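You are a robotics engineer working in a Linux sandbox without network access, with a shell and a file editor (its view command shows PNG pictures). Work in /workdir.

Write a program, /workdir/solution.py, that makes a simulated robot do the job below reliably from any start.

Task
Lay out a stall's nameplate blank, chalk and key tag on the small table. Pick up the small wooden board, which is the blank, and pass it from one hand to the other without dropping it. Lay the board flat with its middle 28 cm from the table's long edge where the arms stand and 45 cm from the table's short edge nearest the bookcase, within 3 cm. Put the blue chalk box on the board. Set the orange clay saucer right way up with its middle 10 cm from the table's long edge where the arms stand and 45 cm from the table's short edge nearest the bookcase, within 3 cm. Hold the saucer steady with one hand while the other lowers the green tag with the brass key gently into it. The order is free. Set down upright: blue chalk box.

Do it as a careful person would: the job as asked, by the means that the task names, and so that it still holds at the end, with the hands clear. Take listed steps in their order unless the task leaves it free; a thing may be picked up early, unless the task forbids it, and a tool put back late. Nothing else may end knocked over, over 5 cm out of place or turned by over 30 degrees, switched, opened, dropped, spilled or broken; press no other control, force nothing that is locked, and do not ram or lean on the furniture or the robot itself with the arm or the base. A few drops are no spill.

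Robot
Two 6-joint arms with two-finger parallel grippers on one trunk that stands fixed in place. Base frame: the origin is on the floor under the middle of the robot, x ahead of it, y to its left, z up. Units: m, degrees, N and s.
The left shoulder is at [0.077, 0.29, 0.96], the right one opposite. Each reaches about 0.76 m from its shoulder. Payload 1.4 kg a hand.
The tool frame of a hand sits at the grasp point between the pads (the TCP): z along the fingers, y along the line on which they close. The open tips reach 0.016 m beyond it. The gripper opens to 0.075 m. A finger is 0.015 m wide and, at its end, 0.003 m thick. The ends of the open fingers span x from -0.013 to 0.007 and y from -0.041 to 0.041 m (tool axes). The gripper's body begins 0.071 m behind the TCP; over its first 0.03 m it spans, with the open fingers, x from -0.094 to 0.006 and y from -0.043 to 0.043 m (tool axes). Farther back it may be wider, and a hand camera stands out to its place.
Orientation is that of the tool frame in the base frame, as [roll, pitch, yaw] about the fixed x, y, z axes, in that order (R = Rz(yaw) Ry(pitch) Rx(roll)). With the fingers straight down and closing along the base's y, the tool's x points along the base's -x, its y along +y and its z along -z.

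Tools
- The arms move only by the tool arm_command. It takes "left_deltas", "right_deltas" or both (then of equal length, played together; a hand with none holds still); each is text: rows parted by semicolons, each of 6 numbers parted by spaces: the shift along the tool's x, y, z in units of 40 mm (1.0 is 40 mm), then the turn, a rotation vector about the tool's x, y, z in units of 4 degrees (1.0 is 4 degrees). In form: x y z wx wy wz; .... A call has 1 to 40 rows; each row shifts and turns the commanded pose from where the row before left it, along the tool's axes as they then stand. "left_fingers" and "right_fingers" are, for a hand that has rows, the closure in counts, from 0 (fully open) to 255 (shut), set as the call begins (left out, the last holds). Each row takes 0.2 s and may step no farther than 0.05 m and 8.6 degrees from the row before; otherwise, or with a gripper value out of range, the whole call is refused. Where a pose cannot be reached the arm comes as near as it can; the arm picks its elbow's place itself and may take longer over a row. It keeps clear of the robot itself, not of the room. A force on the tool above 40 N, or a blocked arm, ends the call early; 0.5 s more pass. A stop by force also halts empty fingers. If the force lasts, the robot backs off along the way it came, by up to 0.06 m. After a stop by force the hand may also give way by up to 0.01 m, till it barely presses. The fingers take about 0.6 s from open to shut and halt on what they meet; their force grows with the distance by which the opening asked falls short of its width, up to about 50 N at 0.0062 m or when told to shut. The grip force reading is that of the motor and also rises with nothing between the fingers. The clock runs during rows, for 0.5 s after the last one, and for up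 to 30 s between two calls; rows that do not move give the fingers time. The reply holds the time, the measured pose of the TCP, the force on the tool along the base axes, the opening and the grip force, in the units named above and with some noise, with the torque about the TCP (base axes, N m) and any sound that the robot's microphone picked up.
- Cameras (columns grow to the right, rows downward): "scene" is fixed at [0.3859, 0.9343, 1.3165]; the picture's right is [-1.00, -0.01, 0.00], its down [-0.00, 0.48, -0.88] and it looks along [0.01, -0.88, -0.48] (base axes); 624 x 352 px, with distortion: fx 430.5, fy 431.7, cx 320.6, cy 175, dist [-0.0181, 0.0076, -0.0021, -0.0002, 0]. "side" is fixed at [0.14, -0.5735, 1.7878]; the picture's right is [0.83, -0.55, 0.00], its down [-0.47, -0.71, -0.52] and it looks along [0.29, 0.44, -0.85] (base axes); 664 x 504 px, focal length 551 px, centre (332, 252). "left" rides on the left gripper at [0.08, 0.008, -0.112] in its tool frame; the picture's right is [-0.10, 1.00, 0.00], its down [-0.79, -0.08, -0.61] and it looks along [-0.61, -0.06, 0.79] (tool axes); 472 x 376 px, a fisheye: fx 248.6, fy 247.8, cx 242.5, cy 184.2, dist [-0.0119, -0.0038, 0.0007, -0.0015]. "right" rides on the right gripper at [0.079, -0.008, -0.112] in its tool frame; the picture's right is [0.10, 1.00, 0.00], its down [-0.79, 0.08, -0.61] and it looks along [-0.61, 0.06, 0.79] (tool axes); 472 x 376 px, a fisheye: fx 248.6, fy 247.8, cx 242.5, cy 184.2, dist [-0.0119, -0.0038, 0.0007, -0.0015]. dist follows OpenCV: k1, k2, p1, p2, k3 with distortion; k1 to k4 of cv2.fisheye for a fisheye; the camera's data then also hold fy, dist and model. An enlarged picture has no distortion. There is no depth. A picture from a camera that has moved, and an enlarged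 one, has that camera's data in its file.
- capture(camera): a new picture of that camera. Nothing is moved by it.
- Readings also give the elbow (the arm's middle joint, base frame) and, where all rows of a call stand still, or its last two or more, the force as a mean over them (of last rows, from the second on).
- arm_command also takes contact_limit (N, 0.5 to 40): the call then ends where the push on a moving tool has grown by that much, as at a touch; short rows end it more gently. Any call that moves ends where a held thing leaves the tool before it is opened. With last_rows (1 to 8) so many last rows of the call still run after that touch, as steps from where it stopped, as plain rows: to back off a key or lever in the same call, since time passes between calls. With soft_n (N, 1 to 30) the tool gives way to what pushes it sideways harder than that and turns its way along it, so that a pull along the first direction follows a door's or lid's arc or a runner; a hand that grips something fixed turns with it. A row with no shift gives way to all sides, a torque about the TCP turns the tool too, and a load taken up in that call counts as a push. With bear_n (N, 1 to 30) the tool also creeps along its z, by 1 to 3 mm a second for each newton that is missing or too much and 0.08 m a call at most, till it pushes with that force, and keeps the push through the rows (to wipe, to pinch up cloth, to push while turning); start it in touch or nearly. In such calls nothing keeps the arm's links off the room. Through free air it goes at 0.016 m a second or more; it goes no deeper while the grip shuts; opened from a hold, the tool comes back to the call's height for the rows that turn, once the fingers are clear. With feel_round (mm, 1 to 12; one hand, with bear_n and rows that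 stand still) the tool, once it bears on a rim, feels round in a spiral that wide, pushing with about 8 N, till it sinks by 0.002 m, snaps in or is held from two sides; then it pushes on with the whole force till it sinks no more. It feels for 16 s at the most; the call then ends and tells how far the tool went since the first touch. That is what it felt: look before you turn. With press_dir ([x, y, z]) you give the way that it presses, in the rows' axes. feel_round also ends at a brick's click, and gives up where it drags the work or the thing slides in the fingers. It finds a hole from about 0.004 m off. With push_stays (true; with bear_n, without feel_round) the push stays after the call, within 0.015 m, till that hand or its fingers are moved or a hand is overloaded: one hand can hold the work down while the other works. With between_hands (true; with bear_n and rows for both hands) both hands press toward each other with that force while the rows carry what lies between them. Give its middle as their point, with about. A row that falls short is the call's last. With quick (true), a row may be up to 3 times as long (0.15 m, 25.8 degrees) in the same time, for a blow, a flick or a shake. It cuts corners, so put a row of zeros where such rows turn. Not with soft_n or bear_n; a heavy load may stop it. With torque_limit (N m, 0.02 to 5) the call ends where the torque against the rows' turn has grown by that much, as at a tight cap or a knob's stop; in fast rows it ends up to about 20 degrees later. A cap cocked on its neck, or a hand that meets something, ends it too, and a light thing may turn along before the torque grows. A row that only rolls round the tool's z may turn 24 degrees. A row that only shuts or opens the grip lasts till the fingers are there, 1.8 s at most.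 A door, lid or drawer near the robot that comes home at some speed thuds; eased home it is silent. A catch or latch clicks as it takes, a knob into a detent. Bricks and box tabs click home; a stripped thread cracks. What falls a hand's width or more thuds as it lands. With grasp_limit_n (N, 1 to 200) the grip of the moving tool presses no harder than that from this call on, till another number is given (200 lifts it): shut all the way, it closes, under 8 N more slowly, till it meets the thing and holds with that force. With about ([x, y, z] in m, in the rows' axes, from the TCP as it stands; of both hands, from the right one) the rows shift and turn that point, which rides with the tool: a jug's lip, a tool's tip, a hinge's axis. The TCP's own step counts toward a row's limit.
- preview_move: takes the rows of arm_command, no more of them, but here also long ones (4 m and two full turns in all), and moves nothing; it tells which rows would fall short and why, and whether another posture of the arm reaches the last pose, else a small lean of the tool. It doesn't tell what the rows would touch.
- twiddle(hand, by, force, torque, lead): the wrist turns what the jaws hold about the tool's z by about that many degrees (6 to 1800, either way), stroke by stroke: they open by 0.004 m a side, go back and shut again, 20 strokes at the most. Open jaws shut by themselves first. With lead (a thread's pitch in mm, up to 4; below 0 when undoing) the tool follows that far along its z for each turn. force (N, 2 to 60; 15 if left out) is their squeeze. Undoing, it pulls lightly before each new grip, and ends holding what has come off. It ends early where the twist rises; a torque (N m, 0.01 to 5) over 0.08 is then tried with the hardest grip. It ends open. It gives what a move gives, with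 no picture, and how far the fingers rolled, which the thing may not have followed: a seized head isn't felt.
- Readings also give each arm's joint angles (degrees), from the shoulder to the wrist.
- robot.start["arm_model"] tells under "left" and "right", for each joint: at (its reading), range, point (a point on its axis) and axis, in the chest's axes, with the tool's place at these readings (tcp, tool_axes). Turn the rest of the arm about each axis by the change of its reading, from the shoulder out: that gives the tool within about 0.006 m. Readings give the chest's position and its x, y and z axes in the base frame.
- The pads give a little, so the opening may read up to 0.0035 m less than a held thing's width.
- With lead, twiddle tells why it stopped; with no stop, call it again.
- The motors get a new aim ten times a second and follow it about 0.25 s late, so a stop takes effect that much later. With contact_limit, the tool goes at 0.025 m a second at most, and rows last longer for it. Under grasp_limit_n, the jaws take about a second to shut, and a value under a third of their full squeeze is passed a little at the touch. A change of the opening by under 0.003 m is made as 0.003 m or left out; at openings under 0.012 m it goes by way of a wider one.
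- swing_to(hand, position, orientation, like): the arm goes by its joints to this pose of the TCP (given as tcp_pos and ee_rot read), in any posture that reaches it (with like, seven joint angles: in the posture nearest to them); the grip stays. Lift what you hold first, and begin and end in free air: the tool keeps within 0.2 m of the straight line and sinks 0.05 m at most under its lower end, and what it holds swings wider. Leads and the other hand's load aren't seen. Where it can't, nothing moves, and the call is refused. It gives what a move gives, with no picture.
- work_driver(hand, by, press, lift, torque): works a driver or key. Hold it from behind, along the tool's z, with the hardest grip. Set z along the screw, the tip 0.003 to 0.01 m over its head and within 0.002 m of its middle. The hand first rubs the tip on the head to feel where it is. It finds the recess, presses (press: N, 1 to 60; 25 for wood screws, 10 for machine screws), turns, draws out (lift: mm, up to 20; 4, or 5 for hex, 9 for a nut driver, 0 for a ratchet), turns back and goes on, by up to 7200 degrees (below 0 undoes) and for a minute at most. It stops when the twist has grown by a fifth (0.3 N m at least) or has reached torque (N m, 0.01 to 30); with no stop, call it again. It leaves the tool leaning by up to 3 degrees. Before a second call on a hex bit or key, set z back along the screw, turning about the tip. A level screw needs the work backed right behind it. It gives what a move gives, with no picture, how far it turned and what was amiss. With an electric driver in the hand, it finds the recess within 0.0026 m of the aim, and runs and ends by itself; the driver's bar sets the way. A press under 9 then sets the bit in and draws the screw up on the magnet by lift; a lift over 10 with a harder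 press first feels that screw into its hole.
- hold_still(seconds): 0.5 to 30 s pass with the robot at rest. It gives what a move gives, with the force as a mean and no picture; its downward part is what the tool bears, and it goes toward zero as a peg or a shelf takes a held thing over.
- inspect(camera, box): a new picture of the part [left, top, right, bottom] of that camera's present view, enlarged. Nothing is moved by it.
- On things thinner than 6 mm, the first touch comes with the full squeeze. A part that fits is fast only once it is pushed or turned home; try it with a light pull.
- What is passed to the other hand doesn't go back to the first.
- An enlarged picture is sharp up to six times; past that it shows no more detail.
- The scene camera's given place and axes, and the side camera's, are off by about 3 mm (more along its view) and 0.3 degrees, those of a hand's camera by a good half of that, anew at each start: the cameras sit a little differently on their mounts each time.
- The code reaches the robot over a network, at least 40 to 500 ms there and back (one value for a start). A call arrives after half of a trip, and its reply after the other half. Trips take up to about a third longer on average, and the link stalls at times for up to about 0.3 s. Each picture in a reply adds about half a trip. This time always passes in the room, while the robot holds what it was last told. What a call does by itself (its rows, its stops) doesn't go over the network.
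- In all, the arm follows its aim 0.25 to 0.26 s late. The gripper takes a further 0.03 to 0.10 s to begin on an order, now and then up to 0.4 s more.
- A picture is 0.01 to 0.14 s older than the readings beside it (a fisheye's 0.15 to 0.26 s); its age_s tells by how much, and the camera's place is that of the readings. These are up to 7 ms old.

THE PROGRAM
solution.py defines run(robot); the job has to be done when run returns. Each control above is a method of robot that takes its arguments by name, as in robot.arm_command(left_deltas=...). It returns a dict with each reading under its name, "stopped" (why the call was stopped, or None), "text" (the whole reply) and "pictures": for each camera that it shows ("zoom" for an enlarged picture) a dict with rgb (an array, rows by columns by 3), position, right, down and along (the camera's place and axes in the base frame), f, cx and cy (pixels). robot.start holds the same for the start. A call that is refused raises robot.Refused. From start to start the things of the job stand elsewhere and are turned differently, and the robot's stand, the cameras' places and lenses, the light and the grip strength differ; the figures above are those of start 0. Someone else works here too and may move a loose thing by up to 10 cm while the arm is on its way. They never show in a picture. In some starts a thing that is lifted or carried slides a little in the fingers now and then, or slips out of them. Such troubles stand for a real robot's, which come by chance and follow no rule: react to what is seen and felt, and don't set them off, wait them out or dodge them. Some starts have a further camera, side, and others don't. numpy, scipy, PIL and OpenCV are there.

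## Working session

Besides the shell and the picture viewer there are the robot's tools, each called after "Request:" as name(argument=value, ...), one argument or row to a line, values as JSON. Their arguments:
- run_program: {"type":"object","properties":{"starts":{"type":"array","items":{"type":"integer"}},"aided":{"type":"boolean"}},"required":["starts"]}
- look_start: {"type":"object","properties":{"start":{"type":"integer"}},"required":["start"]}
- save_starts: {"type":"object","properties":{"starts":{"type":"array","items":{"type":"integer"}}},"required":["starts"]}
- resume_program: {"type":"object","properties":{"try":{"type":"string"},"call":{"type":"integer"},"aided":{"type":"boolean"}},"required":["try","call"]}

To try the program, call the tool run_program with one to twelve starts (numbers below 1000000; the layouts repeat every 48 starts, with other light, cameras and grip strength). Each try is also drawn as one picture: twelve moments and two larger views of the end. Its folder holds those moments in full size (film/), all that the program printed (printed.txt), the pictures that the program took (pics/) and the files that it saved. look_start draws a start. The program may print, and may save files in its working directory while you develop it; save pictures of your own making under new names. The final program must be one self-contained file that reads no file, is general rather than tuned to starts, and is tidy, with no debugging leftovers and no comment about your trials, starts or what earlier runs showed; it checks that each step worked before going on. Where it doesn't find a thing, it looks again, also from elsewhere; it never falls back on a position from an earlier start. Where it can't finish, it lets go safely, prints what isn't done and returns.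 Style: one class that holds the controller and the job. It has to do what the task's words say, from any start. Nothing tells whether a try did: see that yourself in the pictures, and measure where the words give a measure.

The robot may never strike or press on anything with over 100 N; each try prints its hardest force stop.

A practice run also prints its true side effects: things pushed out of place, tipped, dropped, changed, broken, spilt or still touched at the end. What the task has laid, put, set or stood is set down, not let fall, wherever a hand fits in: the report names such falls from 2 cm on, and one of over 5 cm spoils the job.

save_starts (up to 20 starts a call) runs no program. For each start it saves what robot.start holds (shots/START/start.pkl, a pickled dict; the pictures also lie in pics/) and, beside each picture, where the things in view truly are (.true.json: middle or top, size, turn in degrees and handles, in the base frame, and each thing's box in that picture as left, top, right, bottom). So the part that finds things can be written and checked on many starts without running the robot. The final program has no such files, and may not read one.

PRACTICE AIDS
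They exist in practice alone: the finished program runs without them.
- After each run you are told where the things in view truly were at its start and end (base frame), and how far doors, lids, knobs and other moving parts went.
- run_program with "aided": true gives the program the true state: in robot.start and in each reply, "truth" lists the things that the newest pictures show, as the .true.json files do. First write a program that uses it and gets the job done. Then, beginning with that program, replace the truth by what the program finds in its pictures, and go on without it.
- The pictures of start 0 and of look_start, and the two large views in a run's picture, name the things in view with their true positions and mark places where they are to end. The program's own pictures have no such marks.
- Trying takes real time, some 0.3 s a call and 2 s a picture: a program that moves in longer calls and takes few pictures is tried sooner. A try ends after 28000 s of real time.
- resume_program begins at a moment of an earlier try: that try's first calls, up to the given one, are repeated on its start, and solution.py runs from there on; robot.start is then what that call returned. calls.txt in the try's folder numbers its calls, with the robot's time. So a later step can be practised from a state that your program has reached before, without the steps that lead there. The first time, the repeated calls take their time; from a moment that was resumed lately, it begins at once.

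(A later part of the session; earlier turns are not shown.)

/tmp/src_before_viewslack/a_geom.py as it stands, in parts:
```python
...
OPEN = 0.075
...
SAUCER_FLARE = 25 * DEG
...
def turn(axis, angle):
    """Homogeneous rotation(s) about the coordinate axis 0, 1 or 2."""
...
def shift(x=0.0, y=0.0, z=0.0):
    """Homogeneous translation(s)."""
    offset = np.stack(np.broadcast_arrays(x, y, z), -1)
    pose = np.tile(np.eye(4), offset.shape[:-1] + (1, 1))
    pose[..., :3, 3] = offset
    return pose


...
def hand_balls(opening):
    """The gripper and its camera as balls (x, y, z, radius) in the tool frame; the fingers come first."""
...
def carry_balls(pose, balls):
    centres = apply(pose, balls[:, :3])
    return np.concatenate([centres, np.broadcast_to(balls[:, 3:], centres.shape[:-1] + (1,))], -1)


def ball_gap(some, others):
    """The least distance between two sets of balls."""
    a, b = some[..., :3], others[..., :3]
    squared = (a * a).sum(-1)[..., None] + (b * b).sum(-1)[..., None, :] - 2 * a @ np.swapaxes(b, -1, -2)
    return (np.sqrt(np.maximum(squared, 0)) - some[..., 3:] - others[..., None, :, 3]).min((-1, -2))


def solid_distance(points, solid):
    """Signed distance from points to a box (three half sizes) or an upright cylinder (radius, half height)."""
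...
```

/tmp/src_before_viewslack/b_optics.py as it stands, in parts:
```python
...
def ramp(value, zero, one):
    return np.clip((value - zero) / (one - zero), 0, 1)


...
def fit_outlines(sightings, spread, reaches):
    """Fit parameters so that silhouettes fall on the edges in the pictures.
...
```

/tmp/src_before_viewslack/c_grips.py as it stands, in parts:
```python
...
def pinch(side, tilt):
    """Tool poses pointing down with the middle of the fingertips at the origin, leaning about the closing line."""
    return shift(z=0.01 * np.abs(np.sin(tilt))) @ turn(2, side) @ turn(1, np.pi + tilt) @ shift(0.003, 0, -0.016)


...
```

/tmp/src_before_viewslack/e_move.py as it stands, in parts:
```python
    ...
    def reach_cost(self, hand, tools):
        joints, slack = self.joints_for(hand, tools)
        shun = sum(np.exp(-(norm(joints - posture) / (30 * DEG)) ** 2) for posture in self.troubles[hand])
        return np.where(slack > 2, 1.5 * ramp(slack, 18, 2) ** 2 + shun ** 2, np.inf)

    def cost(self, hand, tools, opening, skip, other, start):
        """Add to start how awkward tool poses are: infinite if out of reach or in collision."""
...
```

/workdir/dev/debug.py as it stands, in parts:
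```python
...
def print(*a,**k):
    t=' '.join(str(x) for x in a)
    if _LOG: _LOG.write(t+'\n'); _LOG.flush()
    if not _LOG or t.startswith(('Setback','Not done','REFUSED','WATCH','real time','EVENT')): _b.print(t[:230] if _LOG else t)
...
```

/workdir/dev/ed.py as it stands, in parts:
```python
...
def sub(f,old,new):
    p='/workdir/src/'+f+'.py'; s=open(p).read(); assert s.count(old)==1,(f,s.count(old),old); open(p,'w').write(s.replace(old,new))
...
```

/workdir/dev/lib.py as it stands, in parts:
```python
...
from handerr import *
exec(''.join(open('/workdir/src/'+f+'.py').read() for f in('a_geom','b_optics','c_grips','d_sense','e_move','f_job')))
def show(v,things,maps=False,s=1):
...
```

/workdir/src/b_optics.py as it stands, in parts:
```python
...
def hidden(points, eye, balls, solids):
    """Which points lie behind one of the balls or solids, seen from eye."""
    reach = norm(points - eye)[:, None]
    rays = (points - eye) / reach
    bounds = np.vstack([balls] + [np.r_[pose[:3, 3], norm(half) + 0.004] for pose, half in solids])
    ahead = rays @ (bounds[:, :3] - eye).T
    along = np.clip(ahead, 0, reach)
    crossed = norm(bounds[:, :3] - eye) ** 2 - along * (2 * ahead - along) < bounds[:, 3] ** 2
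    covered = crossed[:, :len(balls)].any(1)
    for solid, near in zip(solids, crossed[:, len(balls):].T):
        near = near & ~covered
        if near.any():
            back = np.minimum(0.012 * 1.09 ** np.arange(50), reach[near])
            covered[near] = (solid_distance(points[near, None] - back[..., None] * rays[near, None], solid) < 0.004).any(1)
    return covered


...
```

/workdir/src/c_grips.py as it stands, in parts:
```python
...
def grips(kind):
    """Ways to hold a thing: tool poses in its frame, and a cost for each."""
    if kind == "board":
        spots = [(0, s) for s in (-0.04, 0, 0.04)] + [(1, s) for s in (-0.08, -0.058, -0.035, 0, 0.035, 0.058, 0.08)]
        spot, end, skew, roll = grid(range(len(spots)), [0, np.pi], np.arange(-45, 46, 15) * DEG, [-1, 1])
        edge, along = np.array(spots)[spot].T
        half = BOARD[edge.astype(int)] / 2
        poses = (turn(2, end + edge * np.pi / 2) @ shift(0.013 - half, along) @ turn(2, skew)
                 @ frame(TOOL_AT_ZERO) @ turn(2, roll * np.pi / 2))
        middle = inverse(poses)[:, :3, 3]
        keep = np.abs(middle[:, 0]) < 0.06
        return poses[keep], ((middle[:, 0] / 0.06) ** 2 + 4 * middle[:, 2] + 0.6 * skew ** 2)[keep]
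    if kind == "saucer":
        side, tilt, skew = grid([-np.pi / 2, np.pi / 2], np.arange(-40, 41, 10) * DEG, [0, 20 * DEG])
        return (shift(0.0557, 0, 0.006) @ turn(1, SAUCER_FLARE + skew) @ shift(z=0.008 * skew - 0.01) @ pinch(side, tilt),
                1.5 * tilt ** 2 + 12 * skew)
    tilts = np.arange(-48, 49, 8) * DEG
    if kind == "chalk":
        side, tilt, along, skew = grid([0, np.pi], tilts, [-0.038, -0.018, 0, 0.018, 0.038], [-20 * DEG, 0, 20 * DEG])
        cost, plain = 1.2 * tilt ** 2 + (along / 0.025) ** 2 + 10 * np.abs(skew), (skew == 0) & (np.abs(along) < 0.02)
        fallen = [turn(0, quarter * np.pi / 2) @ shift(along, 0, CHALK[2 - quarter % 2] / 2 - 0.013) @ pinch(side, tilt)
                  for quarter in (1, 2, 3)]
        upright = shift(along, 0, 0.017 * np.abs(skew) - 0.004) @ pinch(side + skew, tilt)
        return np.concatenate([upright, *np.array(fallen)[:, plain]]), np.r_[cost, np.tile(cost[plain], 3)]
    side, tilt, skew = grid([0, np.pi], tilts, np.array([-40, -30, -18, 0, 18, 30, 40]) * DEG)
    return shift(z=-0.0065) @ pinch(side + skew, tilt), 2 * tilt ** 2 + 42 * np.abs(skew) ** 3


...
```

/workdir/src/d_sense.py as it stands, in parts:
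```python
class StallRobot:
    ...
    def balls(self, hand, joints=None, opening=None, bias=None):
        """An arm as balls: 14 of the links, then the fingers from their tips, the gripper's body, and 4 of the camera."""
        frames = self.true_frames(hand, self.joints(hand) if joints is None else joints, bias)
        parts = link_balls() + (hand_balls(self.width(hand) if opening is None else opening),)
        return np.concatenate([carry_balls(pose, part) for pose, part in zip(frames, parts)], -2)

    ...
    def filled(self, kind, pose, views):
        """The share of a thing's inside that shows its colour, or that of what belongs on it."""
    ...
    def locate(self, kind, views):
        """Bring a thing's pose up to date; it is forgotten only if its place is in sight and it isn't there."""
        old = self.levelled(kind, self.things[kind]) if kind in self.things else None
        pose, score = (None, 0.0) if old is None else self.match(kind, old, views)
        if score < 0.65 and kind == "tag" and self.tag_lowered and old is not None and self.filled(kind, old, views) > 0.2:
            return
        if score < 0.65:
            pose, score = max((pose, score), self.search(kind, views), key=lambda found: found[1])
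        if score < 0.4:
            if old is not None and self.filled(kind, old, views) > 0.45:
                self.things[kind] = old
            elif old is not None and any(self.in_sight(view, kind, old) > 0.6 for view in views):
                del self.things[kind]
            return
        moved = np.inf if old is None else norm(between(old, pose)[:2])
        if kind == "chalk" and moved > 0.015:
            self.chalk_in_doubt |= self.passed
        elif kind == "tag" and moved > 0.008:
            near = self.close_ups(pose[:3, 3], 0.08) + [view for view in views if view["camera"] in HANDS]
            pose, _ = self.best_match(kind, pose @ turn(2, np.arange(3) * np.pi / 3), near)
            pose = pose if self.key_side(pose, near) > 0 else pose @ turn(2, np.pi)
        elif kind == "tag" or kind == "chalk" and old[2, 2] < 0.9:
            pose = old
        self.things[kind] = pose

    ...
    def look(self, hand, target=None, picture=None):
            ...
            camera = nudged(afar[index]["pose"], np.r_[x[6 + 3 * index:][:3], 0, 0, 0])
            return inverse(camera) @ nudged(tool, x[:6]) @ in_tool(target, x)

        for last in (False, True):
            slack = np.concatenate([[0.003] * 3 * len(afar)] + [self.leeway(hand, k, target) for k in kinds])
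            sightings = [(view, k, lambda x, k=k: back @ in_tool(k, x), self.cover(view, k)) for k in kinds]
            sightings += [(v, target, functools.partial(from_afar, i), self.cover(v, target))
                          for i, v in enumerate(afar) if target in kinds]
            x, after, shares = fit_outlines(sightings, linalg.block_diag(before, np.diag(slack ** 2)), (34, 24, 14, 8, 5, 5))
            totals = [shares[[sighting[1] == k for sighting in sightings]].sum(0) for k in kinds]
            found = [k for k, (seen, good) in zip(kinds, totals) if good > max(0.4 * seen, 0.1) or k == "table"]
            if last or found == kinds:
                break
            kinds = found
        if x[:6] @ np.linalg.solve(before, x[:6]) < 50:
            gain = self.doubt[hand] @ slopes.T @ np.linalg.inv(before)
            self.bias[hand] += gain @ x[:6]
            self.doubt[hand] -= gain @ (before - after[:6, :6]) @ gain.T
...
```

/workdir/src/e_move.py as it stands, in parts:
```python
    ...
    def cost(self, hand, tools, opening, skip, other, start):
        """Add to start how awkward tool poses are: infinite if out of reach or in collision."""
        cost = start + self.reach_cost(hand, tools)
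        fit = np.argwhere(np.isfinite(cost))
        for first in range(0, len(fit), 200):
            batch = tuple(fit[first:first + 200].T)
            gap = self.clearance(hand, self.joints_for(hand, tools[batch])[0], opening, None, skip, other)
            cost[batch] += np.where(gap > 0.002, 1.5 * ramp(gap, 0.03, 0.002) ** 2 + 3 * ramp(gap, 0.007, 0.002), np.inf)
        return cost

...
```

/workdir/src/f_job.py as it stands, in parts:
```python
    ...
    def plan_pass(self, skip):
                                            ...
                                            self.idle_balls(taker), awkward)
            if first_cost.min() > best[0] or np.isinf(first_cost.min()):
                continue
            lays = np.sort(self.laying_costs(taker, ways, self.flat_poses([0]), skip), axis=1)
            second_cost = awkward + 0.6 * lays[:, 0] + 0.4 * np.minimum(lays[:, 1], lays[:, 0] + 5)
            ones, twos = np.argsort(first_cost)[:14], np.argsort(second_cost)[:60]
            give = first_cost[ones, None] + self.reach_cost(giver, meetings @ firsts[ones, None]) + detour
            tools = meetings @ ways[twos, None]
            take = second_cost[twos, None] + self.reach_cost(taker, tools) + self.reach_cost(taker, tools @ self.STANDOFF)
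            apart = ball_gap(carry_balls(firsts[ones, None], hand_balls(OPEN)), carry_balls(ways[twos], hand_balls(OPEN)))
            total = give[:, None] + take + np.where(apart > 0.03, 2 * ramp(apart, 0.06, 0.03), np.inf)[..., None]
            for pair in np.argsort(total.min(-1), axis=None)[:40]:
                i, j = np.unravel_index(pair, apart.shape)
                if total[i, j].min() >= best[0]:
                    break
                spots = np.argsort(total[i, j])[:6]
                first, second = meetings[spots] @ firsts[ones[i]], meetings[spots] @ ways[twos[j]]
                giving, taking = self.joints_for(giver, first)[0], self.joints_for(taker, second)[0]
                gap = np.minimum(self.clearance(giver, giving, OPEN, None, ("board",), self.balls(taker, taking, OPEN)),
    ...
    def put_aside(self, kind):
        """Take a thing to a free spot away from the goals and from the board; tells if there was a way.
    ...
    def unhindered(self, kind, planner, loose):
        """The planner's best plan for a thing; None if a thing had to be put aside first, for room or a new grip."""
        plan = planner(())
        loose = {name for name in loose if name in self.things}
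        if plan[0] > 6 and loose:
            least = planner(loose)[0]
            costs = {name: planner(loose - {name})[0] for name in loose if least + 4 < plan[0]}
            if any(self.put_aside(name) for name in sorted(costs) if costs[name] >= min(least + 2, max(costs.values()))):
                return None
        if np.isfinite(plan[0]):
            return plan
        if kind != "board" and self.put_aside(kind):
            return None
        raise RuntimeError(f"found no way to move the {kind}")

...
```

```bash
cd /workdir/dev; export OMP_NUM_THREADS=1 OPENBLAS_NUM_THREADS=1; python3 - <<'E'
from ed import *
sub('b_optics','''            back = np.minimum(0.012 * 1.09 ** np.arange(50), reach[near])
            covered[near] = (solid_distance(points[near, None] - back[..., None] * rays[near, None], solid) < 0.004).any(1)
''','''            back = np.minimum(0.012 * 1.09 ** np.arange(50), reach[near])[..., None] * rays[near, None]
            covered[near] = (solid_distance(points[near, None] - back, solid) < 0.004).any(1)
''')
sub('c_grips','''        return (shift(0.0557, 0, 0.006) @ turn(1, SAUCER_FLARE + skew) @ shift(z=0.008 * skew - 0.01) @ pinch(side, tilt),
                1.5 * tilt ** 2 + 12 * skew)
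''','''        wall = shift(0.0557, 0, 0.006) @ turn(1, SAUCER_FLARE + skew) @ shift(z=0.008 * skew - 0.01)
        return wall @ pinch(side, tilt), 1.5 * tilt ** 2 + 12 * skew
''')
sub('d_sense','''"""An arm as balls: 14 of the links, then the fingers from their tips, the gripper's body, and 4 of the camera."""''','''"""An arm as balls: 14 of the links, the fingers from their tips on, the gripper's body, 4 of the camera."""''')
sub('d_sense','''        if score < 0.65 and kind == "tag" and self.tag_lowered and old is not None and self.filled(kind, old, views) > 0.2:
            return
        if score < 0.65:
''','''        if score < 0.65:
            if kind == "tag" and self.tag_lowered and old is not None and self.filled(kind, old, views) > 0.2:
                return
''')
sub('d_sense','''            x, after, shares = fit_outlines(sightings, linalg.block_diag(before, np.diag(slack ** 2)), (34, 24, 14, 8, 5, 5))
''','''            spread = linalg.block_diag(before, np.diag(slack ** 2))
            x, after, shares = fit_outlines(sightings, spread, (34, 24, 14, 8, 5, 5))
''')
sub('e_move','''            cost[batch] += np.where(gap > 0.002, 1.5 * ramp(gap, 0.03, 0.002) ** 2 + 3 * ramp(gap, 0.007, 0.002), np.inf)
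''','''            tight = 1.5 * ramp(gap, 0.03, 0.002) ** 2 + 3 * ramp(gap, 0.007, 0.002)
            cost[batch] += np.where(gap > 0.002, tight, np.inf)
''')
sub('f_job','''            take = second_cost[twos, None] + self.reach_cost(taker, tools) + self.reach_cost(taker, tools @ self.STANDOFF)
            apart = ball_gap(carry_balls(firsts[ones, None], hand_balls(OPEN)), carry_balls(ways[twos], hand_balls(OPEN)))
''','''            take = second_cost[twos, None] + sum(self.reach_cost(taker, t) for t in (tools, tools @ self.STANDOFF))
            apart = ball_gap(*[carry_balls(poses, hand_balls(OPEN)) for poses in (firsts[ones, None], ways[twos])])
''')
sub('f_job','''            if any(self.put_aside(name) for name in sorted(costs) if costs[name] >= min(least + 2, max(costs.values()))):
''','''            in_the_way = [name for name in sorted(costs) if costs[name] >= min(least + 2, max(costs.values()))]
            if any(self.put_aside(name) for name in in_the_way):
''')
E
cd ..; tail -c 60 src/f_job.py | od -c | tail -3; ./build.sh debug; cd dev; (timeout 575 python3 mock.py "[2,26,14,38]" q > /tmp/m0.txt 2>&1 &); timeout 570 python3 mock.py "[3,19,27,43]" q > /tmp/m1.txt 2>&1; sleep 15; cat /tmp/m0.txt /tmp/m1.txt | cut -c1-200; rm -rf /tmp/src_v21; cp -r ../src /tmp/src_v21
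```

```text
0000040               S   t   a   l   l   R   o   b   o   t   (   r   o
0000060   b   o   t   )   .   w   o   r   k   (   )  \n
0000074
3 rss 153 calls 139 252s cpu 11 3.67l 2.14l 1.01r 0.06r 0.00l 1.25l 0.72l 
19 rss 156 calls 136 251s cpu 10 5.03l 2.86l 1.40r 7.41r 7.26l 0.01l 0.84l 0.49l 
27 rss 159 calls 136 246s cpu 14 4.26l 2.69l 1.62r 0.71r 0.00l 5.43l 1.43l 
43 rss 159 calls 134 259s cpu 9 3.26l 1.94l 0.27r 8.34r 8.34r 0.00l 1.86l 1.51l 
```

```bash
sleep 30; cat /tmp/m0.txt | cut -c1-250; ps aux | grep mock | head -3; python3 -c "
print([2016+l for l in (26,4,27,41,43,19,9,15,36,37,29,45)])"
```

```text
2 rss 173 calls 143 263s cpu 23 3.81l 2.30l 1.23r 0.25l 0.00l 0.66l 0.36l 
26 rss 173 calls 136 247s cpu 17 4.83l 3.40l 1.17r 0.09l 0.00l 4.28l 1.84l 
14 rss 179 calls 142 260s cpu 14 2.65l 2.29l 1.09r 0.25l 0.00l 1.11l 0.80l 
38 rss 179 calls 133 247s cpu 13 4.52l 2.92l 0.94r 0.21l 0.00l 0.80l 0.45l 
agent    15070  0.0  0.0   4320  2620 ?        S    13:44   0:00 grep mock
[2042, 2020, 2043, 2057, 2059, 2035, 2025, 2031, 2052, 2053, 2045, 2061]
```

Request:
run_program(
  starts=[2042,2020,2043,2057,2059,2035,2025,2031,2052,2053,2045,2061],
)

```text
start 2042: the program ran to its end; ended at 220 s after 155 calls; force stops 0; side effects: none; picture: runs/021_start2042/film.png
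truly, at the start (base frame, m): small wooden board middle [0.391, -0.11, 0.84], turned -180.0 degrees; side table top top [0.52, 0.05, 0.74], turned 90.0 degrees; blue chalk box middle [0.304, 0.01, 0.758], turned -99.0 degrees; clay saucer middle [0.436, 0.31, 0.754], turned 4.0 degrees; green key fob middle [0.266, 0.16, 0.748], turned 168.0 degrees; key ring middle [0.304, 0.152, 0.743], turned to 1.9 degrees (shut -100.0, open 100.0); brass key middle [0.321, 0.162, 0.742], turned to 1.1 degrees (shut -125.0, open 45.0); mug middle [0.391, -0.128, 0.787], turned -90.0 degrees
truly, at the end (base frame, m): small wooden board middle [0.489, 0.051, 0.745], turned 92.0 degrees; side table top top [0.52, 0.05, 0.74], turned 90.0 degrees; blue chalk box middle [0.49, 0.05, 0.769], turned -88.0 degrees; clay saucer middle [0.318, 0.043, 0.754], turned -64.0 degrees; green key fob middle [0.3, 0.037, 0.753], turned -133.0 degrees; mug middle [0.391, -0.128, 0.787], turned -90.0 degrees; key ring middle [0.326, 0.065, 0.748], turned to 2.0 degrees (shut -100.0, open 100.0); brass key middle [0.343, 0.054, 0.747], turned to -122.6 degrees (shut -125.0, open 45.0)
truly, parts that move: key ring turns from -100 (shut) to 100 (open) degrees: 1.9 at the start, -100 to 2 on the way, 2 at the end; brass key turns from -125 (shut) to 45 (open) degrees: 1.1 at the start, -122.6 to 1.1 on the way, -122.6 at the end
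real time 424 cpu 25

start 2020: the program ran to its end; ended at 350 s after 186 calls; force stops 0; side effects: none; picture: runs/021_start2020/film.png
truly, at the start (base frame, m): small wooden board middle [0.613, -0.21, 0.84], turned -180.0 degrees; side table top top [0.52, -0.05, 0.74], turned 90.0 degrees; blue chalk box middle [0.434, -0.301, 0.758], turned -167.0 degrees; clay saucer middle [0.584, 0.16, 0.754], turned 96.0 degrees; green key fob middle [0.405, 0.053, 0.748], turned -179.0 degrees; key ring middle [0.443, 0.054, 0.743], turned to 1.9 degrees (shut -100.0, open 100.0); brass key middle [0.458, 0.068, 0.742], turned to 1.1 degrees (shut -125.0, open 45.0)
truly, at the end (base frame, m): small wooden board middle [0.488, -0.048, 0.745], turned 177.0 degrees; side table top top [0.52, -0.05, 0.74], turned 90.0 degrees; blue chalk box middle [0.491, -0.048, 0.769], turned 177.0 degrees; clay saucer middle [0.315, -0.051, 0.754], turned 61.0 degrees; green key fob middle [0.301, -0.042, 0.753], turned 177.0 degrees; brass key middle [0.341, -0.064, 0.747], turned to -124.9 degrees (shut -125.0, open 45.0); key ring middle [0.339, -0.044, 0.748], turned to 2.0 degrees (shut -100.0, open 100.0); mug middle [0.613, -0.228, 0.787], turned -90.0 degrees
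truly, parts that move: key ring turns from -100 (shut) to 100 (open) degrees: 1.9 at the start, -100 to 39.7 on the way, 2 at the end; brass key turns from -125 (shut) to 45 (open) degrees: 1.1 at the start, -125 to 45 on the way, -124.9 at the end
EVENT #132 {'stopped': 'stopped in row 1 (left hand): the held thing left the tool; the commanded pose is now the measured one'}
Setback: the tag slipped out of the left hand
real time 595 cpu 35

start 2043: the program ran to its end; ended at 397 s after 230 calls; force stops 0; side effects: none; picture: runs/021_start2043/film.png
truly, at the start (base frame, m): small wooden board middle [0.54, -0.16, 0.84], turned -180.0 degrees; side table top top [0.57, 0.0, 0.74], turned 90.0 degrees; blue chalk box middle [0.349, -0.235, 0.758], turned -20.0 degrees; clay saucer middle [0.472, 0.249, 0.754], turned -94.0 degrees; green key fob middle [0.501, 0.103, 0.748], turned 175.0 degrees; key ring middle [0.539, 0.1, 0.743], turned to 1.9 degrees (shut -100.0, open 100.0); brass key middle [0.556, 0.112, 0.742], turned to 1.1 degrees (shut -125.0, open 45.0); mug middle [0.54, -0.178, 0.787], turned -90.0 degrees
truly, at the end (base frame, m): small wooden board middle [0.541, 0.001, 0.745], turned -180.0 degrees; side table top top [0.57, 0.0, 0.74], turned 90.0 degrees; blue chalk box middle [0.543, 0.003, 0.769], turned 15.0 degrees; clay saucer middle [0.364, -0.003, 0.754], turned -95.0 degrees; green key fob middle [0.378, 0.003, 0.753], turned 76.0 degrees; mug middle [0.54, -0.178, 0.787], turned -90.0 degrees; brass key middle [0.349, -0.032, 0.747], turned to -124.9 degrees (shut -125.0, open 45.0); key ring middle [0.369, -0.034, 0.748], turned to 2.0 degrees (shut -100.0, open 100.0)
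truly, parts that move: key ring turns from -100 (shut) to 100 (open) degrees: 1.9 at the start, -100 to 3.1 on the way, 2 at the end; brass key turns from -125 (shut) to 45 (open) degrees: 1.1 at the start, -125 to 1.8 on the way, -124.9 at the end
Setback: the saucer is not where it was
real time 727 cpu 32

start 2057: the program ran to its end; ended at 299 s after 168 calls; force stops 0; side effects: none; picture: runs/021_start2057/film.png
truly, at the start (base frame, m): small wooden board middle [0.693, -0.16, 0.84], turned -180.0 degrees; side table top top [0.57, 0.0, 0.74], turned 90.0 degrees; blue chalk box middle [0.572, -0.249, 0.758], turned 38.0 degrees; clay saucer middle [0.74, 0.198, 0.754], turned -94.0 degrees; green key fob middle [0.624, 0.2, 0.748], turned 75.0 degrees; brass key middle [0.623, 0.145, 0.742], turned to 1.1 degrees (shut -125.0, open 45.0)
truly, at the end (base frame, m): small wooden board middle [0.539, 0.001, 0.745], turned 90.0 degrees; side table top top [0.57, 0.0, 0.74], turned 90.0 degrees; blue chalk box middle [0.539, 0.005, 0.769], turned 76.0 degrees; clay saucer middle [0.378, -0.007, 0.754], turned -155.0 degrees; green key fob middle [0.37, -0.024, 0.753], turned -91.0 degrees
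truly, parts that move: brass key turns from -125 (shut) to 45 (open) degrees: 1.1 at the start, -125 to 1.9 on the way, -125 at the end; key ring turns from -100 (shut) to 100 (open) degrees: 1.9 at the start, -100 to 2 on the way, 2 at the end
Setback: the saucer is not where it was
real time 552 cpu 27

start 2059: the program ran to its end; ended at 291 s after 168 calls; force stops 0; side effects: none; picture: runs/021_start2059/film.png
truly, at the start (base frame, m): small wooden board middle [0.391, -0.16, 0.84], turned -180.0 degrees; side table top top [0.52, 0.0, 0.74], turned 90.0 degrees; blue chalk box middle [0.282, -0.208, 0.758], turned 171.0 degrees; clay saucer middle [0.457, 0.188, 0.754], turned -175.0 degrees; green key fob middle [0.305, 0.239, 0.748], turned -71.0 degrees; key ring middle [0.292, 0.275, 0.743], turned to 1.9 degrees (shut -100.0, open 100.0); brass key middle [0.274, 0.285, 0.742], turned to 1.1 degrees (shut -125.0, open 45.0); mug middle [0.391, -0.178, 0.787], turned -90.0 degrees
truly, at the end (base frame, m): small wooden board middle [0.491, -0.004, 0.745], turned 89.0 degrees; side table top top [0.52, 0.0, 0.74], turned 90.0 degrees; blue chalk box middle [0.491, -0.001, 0.769], turned -74.0 degrees; clay saucer middle [0.324, -0.012, 0.754], turned 158.0 degrees; green key fob middle [0.339, -0.015, 0.753], turned 45.0 degrees; mug middle [0.391, -0.178, 0.787], turned -90.0 degrees; key ring middle [0.312, -0.042, 0.748], turned to 2.0 degrees (shut -100.0, open 100.0); brass key middle [0.296, -0.029, 0.747], turned to -125.0 degrees (shut -125.0, open 45.0)
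truly, parts that move: key ring turns from -100 (shut) to 100 (open) degrees: 1.9 at the start, -100 to 2 on the way, 2 at the end; brass key turns from -125 (shut) to 45 (open) degrees: 1.1 at the start, -125 to 2.1 on the way, -125 at the end
Setback: found no way to move the chalk
real time 531 cpu 28

start 2035: the program ran to its end; ended at 266 s after 162 calls; force stops 0; side effects: none; picture: runs/021_start2035/film.png
truly, at the start (base frame, m): small wooden board middle [0.53, -0.11, 0.84], turned -180.0 degrees; side table top top [0.52, 0.05, 0.74], turned 90.0 degrees; blue chalk box middle [0.451, -0.124, 0.758], turned -95.0 degrees; clay saucer middle [0.515, 0.226, 0.754], turned 0.0 degrees; green key fob middle [0.402, 0.289, 0.748], turned 44.0 degrees; brass key middle [0.373, 0.241, 0.742], turned to 1.1 degrees (shut -125.0, open 45.0); key ring middle [0.375, 0.262, 0.743], turned to 1.9 degrees (shut -100.0, open 100.0); mug middle [0.53, -0.128, 0.787], turned -90.0 degrees
truly, at the end (base frame, m): small wooden board middle [0.487, 0.05, 0.745], turned 91.0 degrees; side table top top [0.52, 0.05, 0.74], turned 90.0 degrees; blue chalk box middle [0.491, 0.09, 0.769], turned -120.0 degrees; clay saucer middle [0.313, 0.05, 0.754], turned -41.0 degrees; green key fob middle [0.327, 0.055, 0.753], turned 74.0 degrees; mug middle [0.53, -0.128, 0.787], turned -90.0 degrees
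truly, parts that move: brass key turns from -125 (shut) to 45 (open) degrees: 1.1 at the start, -125 to 1.8 on the way, -125 at the end; key ring turns from -100 (shut) to 100 (open) degrees: 1.9 at the start, -100 to 2 on the way, 2 at the end
real time 508 cpu 23

start 2025: the program ran to its end; ended at 303 s after 168 calls; force stops 0; side effects: none; picture: runs/021_start2025/film.png
truly, at the start (base frame, m): small wooden board middle [0.629, 0.332, 0.84], turned -135.0 degrees; side table top top [0.438, 0.368, 0.74], turned 135.0 degrees; blue chalk box middle [0.421, 0.137, 0.758], turned -54.0 degrees; clay saucer middle [0.525, 0.519, 0.754], turned 151.0 degrees; green key fob middle [0.232, 0.341, 0.748], turned 54.0 degrees; key ring middle [0.209, 0.31, 0.743], turned to 1.9 degrees (shut -100.0, open 100.0); brass key middle [0.211, 0.29, 0.742], turned to 1.1 degrees (shut -125.0, open 45.0); mug middle [0.641, 0.319, 0.787], turned -45.0 degrees
truly, at the end (base frame, m): small wooden board middle [0.421, 0.341, 0.745], turned -133.0 degrees; side table top top [0.438, 0.368, 0.74], turned 135.0 degrees; blue chalk box middle [0.421, 0.341, 0.769], turned 47.0 degrees; clay saucer middle [0.296, 0.216, 0.754], turned -41.0 degrees; green key fob middle [0.306, 0.227, 0.753], turned 102.0 degrees; key ring middle [0.314, 0.19, 0.748], turned to 2.0 degrees (shut -100.0, open 100.0); brass key middle [0.295, 0.183, 0.747], turned to -125.0 degrees (shut -125.0, open 45.0); mug middle [0.641, 0.319, 0.787], turned -45.0 degrees
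truly, parts that move: key ring turns from -100 (shut) to 100 (open) degrees: 1.9 at the start, -100 to 2 on the way, 2 at the end; brass key turns from -125 (shut) to 45 (open) degrees: 1.1 at the start, -125 to 1.1 on the way, -125 at the end
EVENT #155 {'left hand out of reach, approached as far as the arm can': "row 1 (row 1: the arm can't take that pose from this posture; short by 0.0 m and 3.0 degrees)"}
real time 572 cpu 24

start 2031: the program ran to its end; ended at 322 s after 191 calls; force stops 0; side effects: none; picture: runs/021_start2031/film.png
truly, at the start (base frame, m): small wooden board middle [0.627, 0.33, 0.84], turned -135.0 degrees; side table top top [0.438, 0.368, 0.74], turned 135.0 degrees; blue chalk box middle [0.516, 0.255, 0.758], turned -125.0 degrees; clay saucer middle [0.51, 0.556, 0.754], turned 121.0 degrees; green key fob middle [0.306, 0.402, 0.748], turned 178.0 degrees; brass key middle [0.36, 0.414, 0.742], turned to 1.1 degrees (shut -125.0, open 45.0); mug middle [0.64, 0.318, 0.787], turned -45.0 degrees
truly, at the end (base frame, m): small wooden board middle [0.418, 0.342, 0.745], turned -134.0 degrees; side table top top [0.438, 0.368, 0.74], turned 135.0 degrees; blue chalk box middle [0.418, 0.341, 0.769], turned -135.0 degrees; clay saucer middle [0.299, 0.217, 0.754], turned -178.0 degrees; green key fob middle [0.31, 0.227, 0.753], turned 93.0 degrees; key ring middle [0.312, 0.189, 0.748], turned to 2.0 degrees (shut -100.0, open 100.0); brass key middle [0.292, 0.185, 0.747], turned to -125.0 degrees (shut -125.0, open 45.0); mug middle [0.64, 0.318, 0.787], turned -45.0 degrees
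truly, parts that move: brass key turns from -125 (shut) to 45 (open) degrees: 1.1 at the start, -125 to 1.9 on the way, -125 at the end; key ring turns from -100 (shut) to 100 (open) degrees: 1.9 at the start, -100 to 3.4 on the way, 2 at the end
real time 617 cpu 32

start 2052: the program ran to its end; ended at 254 s after 177 calls; force stops 0; side effects: none; picture: runs/021_start2052/film.png
truly, at the start (base frame, m): small wooden board middle [0.5, -0.116, 0.84], turned -180.0 degrees; side table top top [0.57, 0.0, 0.74], turned 90.0 degrees; blue chalk box middle [0.361, -0.145, 0.758], turned 73.0 degrees; clay saucer middle [0.555, 0.182, 0.754], turned -102.0 degrees; green key fob middle [0.326, 0.168, 0.748], turned -23.0 degrees; key ring middle [0.291, 0.183, 0.743], turned to 1.9 degrees (shut -100.0, open 100.0); brass key middle [0.271, 0.176, 0.742], turned to 1.1 degrees (shut -125.0, open 45.0); mug middle [0.5, -0.134, 0.787], turned -90.0 degrees
truly, at the end (base frame, m): small wooden board middle [0.538, -0.005, 0.745], turned 165.0 degrees; side table top top [0.57, 0.0, 0.74], turned 90.0 degrees; blue chalk box middle [0.54, -0.005, 0.769], turned 150.0 degrees; clay saucer middle [0.373, -0.012, 0.754], turned -148.0 degrees; green key fob middle [0.359, -0.018, 0.753], turned -105.0 degrees; mug middle [0.5, -0.134, 0.787], turned -90.0 degrees
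truly, parts that move: key ring turns from -100 (shut) to 100 (open) degrees: 1.9 at the start, -100 to 3 on the way, 2 at the end; brass key turns from -125 (shut) to 45 (open) degrees: 1.1 at the start, -125 to 1.1 on the way, -124.9 at the end
Setback: the tag is not where it was
real time 499 cpu 33

start 2053: the program ran to its end; ended at 259 s after 164 calls; force stops 0; side effects: none; picture: runs/021_start2053/film.png
truly, at the start (base frame, m): small wooden board middle [0.48, -0.21, 0.84], turned -180.0 degrees; side table top top [0.52, -0.05, 0.74], turned 90.0 degrees; blue chalk box middle [0.277, -0.318, 0.758], turned 73.0 degrees; clay saucer middle [0.586, 0.19, 0.754], turned 74.0 degrees; green key fob middle [0.301, 0.182, 0.748], turned -7.0 degrees; brass key middle [0.246, 0.175, 0.742], turned to 1.1 degrees (shut -125.0, open 45.0); key ring middle [0.263, 0.187, 0.743], turned to 1.9 degrees (shut -100.0, open 100.0); mug middle [0.48, -0.228, 0.787], turned -90.0 degrees
truly, at the end (base frame, m): small wooden board middle [0.488, -0.049, 0.745], turned 89.0 degrees; side table top top [0.52, -0.05, 0.74], turned 90.0 degrees; blue chalk box middle [0.467, -0.048, 0.769], turned 88.0 degrees; clay saucer middle [0.318, -0.05, 0.754], turned 26.0 degrees; green key fob middle [0.334, -0.046, 0.753], turned 63.0 degrees; mug middle [0.48, -0.228, 0.787], turned -90.0 degrees; key ring middle [0.317, -0.081, 0.748], turned to 2.0 degrees (shut -100.0, open 100.0); brass key middle [0.298, -0.074, 0.747], turned to -125.0 degrees (shut -125.0, open 45.0)
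truly, parts that move: brass key turns from -125 (shut) to 45 (open) degrees: 1.1 at the start, -125 to 2.3 on the way, -125 at the end; key ring turns from -100 (shut) to 100 (open) degrees: 1.9 at the start, -100 to 2 on the way, 2 at the end
real time 497 cpu 23

start 2045: the program ran to its end; ended at 240 s after 159 calls; force stops 0; side effects: none; picture: runs/021_start2045/film.png
truly, at the start (base frame, m): small wooden board middle [0.615, -0.21, 0.84], turned -180.0 degrees; side table top top [0.57, -0.05, 0.74], turned 90.0 degrees; blue chalk box middle [0.349, -0.111, 0.758], turned -165.0 degrees; clay saucer middle [0.668, 0.179, 0.754], turned 172.0 degrees; green key fob middle [0.531, 0.209, 0.748], turned -29.0 degrees; brass key middle [0.478, 0.224, 0.742], turned to 1.1 degrees (shut -125.0, open 45.0); key ring middle [0.498, 0.228, 0.743], turned to 1.9 degrees (shut -100.0, open 100.0)
truly, at the end (base frame, m): small wooden board middle [0.541, -0.051, 0.745], turned 90.0 degrees; side table top top [0.57, -0.05, 0.74], turned 90.0 degrees; blue chalk box middle [0.521, -0.08, 0.769], turned -105.0 degrees; clay saucer middle [0.365, -0.058, 0.754], turned 105.0 degrees; green key fob middle [0.351, -0.064, 0.753], turned -104.0 degrees
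truly, parts that move: brass key turns from -125 (shut) to 45 (open) degrees: 1.1 at the start, -125 to 2.6 on the way, -125 at the end; key ring turns from -100 (shut) to 100 (open) degrees: 1.9 at the start, -100 to 2.4 on the way, 2 at the end
real time 465 cpu 23

start 2061: the program ran to its end; ended at 273 s after 167 calls; force stops 0; side effects: none; picture: runs/021_start2061/film.png
truly, at the start (base frame, m): small wooden board middle [0.562, -0.16, 0.84], turned -180.0 degrees; side table top top [0.57, 0.0, 0.74], turned 90.0 degrees; blue chalk box middle [0.351, -0.156, 0.758], turned -126.0 degrees; clay saucer middle [0.5, 0.26, 0.754], turned -90.0 degrees; green key fob middle [0.35, 0.142, 0.748], turned 78.0 degrees; key ring middle [0.342, 0.104, 0.743], turned to 1.9 degrees (shut -100.0, open 100.0); brass key middle [0.352, 0.087, 0.742], turned to 1.1 degrees (shut -125.0, open 45.0); mug middle [0.562, -0.178, 0.787], turned -90.0 degrees
truly, at the end (base frame, m): small wooden board middle [0.537, 0.0, 0.745], turned 90.0 degrees; side table top top [0.57, 0.0, 0.74], turned 90.0 degrees; blue chalk box middle [0.539, 0.001, 0.769], turned -120.0 degrees; clay saucer middle [0.364, -0.001, 0.754], turned -69.0 degrees; green key fob middle [0.378, 0.005, 0.753], turned 74.0 degrees; mug middle [0.562, -0.178, 0.787], turned -90.0 degrees
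truly, parts that move: key ring turns from -100 (shut) to 100 (open) degrees: 1.9 at the start, -100 to 2 on the way, 2 at the end; brass key turns from -125 (shut) to 45 (open) degrees: 1.1 at the start, -125 to 2 on the way, -125 at the end
real time 525 cpu 24
```

```bash
cd /workdir/runs; sed -n '/place_tag/,$p' 021_start2020/log.txt | cut -c1-230 | head -50; echo ......; grep -n -B8 -A8 "no way" 021_start2059/log.txt | cut -c1-300
```

```text
[#114 206s] place_tag
   plan 11.95 left skip ((),) (0.4s)
[#114 206s] close_on left tag
   #117 look left tag True err [-2.9 -7.2  9.4 -0.7 -3.6 -1. ] w 67.5 [402  50 747] yaw -5 tilt 0 
   #119 look left tag True err [-2.9 -8.1  9.8 -0.6 -3.8 -1.2] w 67.5 [402  50 747] yaw -8 tilt 0 
   #121 look left tag True err [-3.1 -8.3 10.3 -0.5 -3.8 -1.2] w 67.5 [401  52 747] yaw -12 tilt 0 
   #124 shut left 0.0458 18.0 [1.8, -1.7, -0.5] [-32.  34. 128. -18.  -6.   5.]
   #126 look left tag True err [-3.8 -6.8  8.9 -0.4 -3.8 -0.9] w 45.8 [402  54 841] yaw -10 tilt 1 inhand [-1.2  0.4 -0.4  0.  -0.2 -1. ]
   plan inf  skip ((),) (0.1s)
[#126 231s] close_on right saucer
   #129 look right saucer True err [  1.6 -13.3  -1.9  -1.6   4.1   0.6] w 29.7 [309 -57 754] yaw -75 tilt 0 
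   #131 look right saucer True err [  2.1 -14.   -2.2  -1.8   3.9   0.5] w 29.7 [309 -57 754] yaw -75 tilt 0 
EVENT #132 {'stopped': 'stopped in row 1 (left hand): the held thing left the tool; the commanded pose is now the measured one'}
Setback: the tag slipped out of the left hand
[#132 244s] recover
[#133 246s] let_go left
[#137 254s] let_go right
   #144 look left None False err [-0.8  1.5  4.3  1.9 -3.3 -1.4] w 20.0  
   #145 look right None False err [-0.7  1.4 -2.7  1.5  4.6  1.2] w 29.7  
   #147 survey 12s table [520 -53 740] yaw 0 tilt 0; board [488 -53 745] yaw 177 tilt 0; mug [ 613 -215  788] yaw -180 tilt 0; saucer [311 -56 754] yaw -75 tilt 0; chalk [492 -53 769] yaw 176 tilt 0; tag [348  18 747] yaw -8 tilt 
[#147 263s] place_tag
   plan 20.37 left skip ((),) (3.2s)
[#147 263s] close_on left tag
   #150 look left tag True err [-1.8 -8.2 -1.5 -0.9 -4.1 -1.8] w 67.9 [348  18 747] yaw -10 tilt 0 
   #152 look left tag True err [-1.6 -8.5 -2.5 -1.  -4.3 -1.7] w 67.9 [347  18 747] yaw -12 tilt 0 
   #154 look left tag True err [-2.2 -8.6 -3.1 -1.  -4.2 -1.7] w 67.9 [347  18 747] yaw -12 tilt 0 
   #155 shut left 0.0478 17.8 [2.5, -0.3, 0.8] [-31.  57.  78.  57. -15. -60.]
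   #157 look left tag True err [-2.4 -8.9 -3.5 -1.1 -4.3 -1.6] w 47.8 [346  20 839] yaw -11 tilt 1 inhand [-1.3 -0.6 -0.9  0.  -0.1 -1.9]
   plan 1.53 left skip ((),) (0.3s)
[#157 290s] close_on right saucer
   #160 look right saucer True err [  5.7 -12.1   4.8  -0.6   3.9   0.1] w 29.7 [309 -59 754] yaw -90 tilt 0 
   #162 look right saucer True err [  6.5 -12.6   4.3  -0.8   3.9   0.1] w 29.7 [309 -59 754] yaw -90 tilt 0 
   #164 look right saucer True err [  7.3 -12.9   4.2  -1.1   3.7   0.2] w 29.7 [308 -59 754] yaw -90 tilt 0 
   #165 shut right 0.0082 13.2 [0.0, -0.6, 2.1] [21. 52. 96. 52. 32.  9.]
[#165 306s] set_down left saucer
   #167 look left tag True err [ -4.7 -10.6  -1.6  -1.5  -4.1  -1.4] w 47.8 [294 -49 846] yaw 0 tilt 0 inhand [-1.4  0.  -0.9 -0.  -0.1 -2.4]
   #167 look left saucer True err [ -4.4 -10.4  -2.1  -1.4  -4.1  -1.3] w 47.8 [316 -55 754] yaw -90 tilt 0 
[#174 327s] let_go left
[#177 337s] let_go right
   #183 look left None False err [-1.3  1.5  4.7  1.8 -3.2 -1.1] w 58.8  
   #184 look right None False err [-0.4  1.6 -3.1  1.6  4.7  1.2] w 28.2  
   #184 survey 7s table [520 -53 740] yaw 0 tilt 0; board [488 -53 745] yaw 177 tilt 0; mug [ 613 -215  788] yaw -180 tilt 0; saucer [316 -53 754] yaw -90 tilt 0; chalk [492 -53 769] yaw 176 tilt 0; tag [300 -47 752] yaw -0 tilt 0
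real time 595 cpu 35
......
28-   #60 look right board True err [ 13.4 -10.7  -3.2  -5.9   3.   -0.3] w 10.6 [496  -5 802] yaw -90 tilt 16 inhand [-3.2  1.5 -0.8  0.3  0.4 -0.1]
29-   #71 look left None False err [-2.2 -5.2 -0.  -0.7 -3.2 -2.2] w 60.2  
30-   #72 look right None False err [-2.1 -0.8 -0.3  0.9  3.7  1.3] w 39.7  
31-   #72 survey 7s table [521  -7 740] yaw -0 tilt 0; board [492  -6 745] yaw -90 tilt 0; mug [ 392 -160  788] yaw 0 tilt 0; saucer [460 185 754] yaw -0 tilt 0; chalk [ 284 -208  758] yaw -10 tilt 0; tag [307 233 747] yaw 107 tilt 0 handle 13
32-[#72 102s] place_chalk
33-   plan inf  skip ((),) (0.6s)
34-   plan inf  skip ({'tag', 'saucer'},) (0.6s)
35-[#72 102s] put_aside chalk
36:Setback: found no way to move the chalk
37-[#72 102s] recover
38-   #76 look left None False err [-2.4 -5.3 -0.2 -0.7 -3.3 -2.2] w 60.2  
39-   #77 look right None False err [-1.5 -0.5  0.1  0.9  3.7  1.3] w 39.7  
40-   #77 survey 6s table [521  -7 740] yaw -0 tilt 0; board [493  -6 745] yaw -90 tilt 0; mug [ 392 -160  788] yaw 0 tilt 0; saucer [460 186 754] yaw 0 tilt 0; chalk [ 283 -208  758] yaw -10 tilt 0; tag [307 233 747] yaw 107 tilt 0 handle 12
41-[#77 109s] place_chalk
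42-   plan 6.76 right skip ((),) (0.6s)
43-   plan 6.76 right skip ({'tag', 'saucer'},) (0.6s)
44-[#77 109s] close_on right chalk
```

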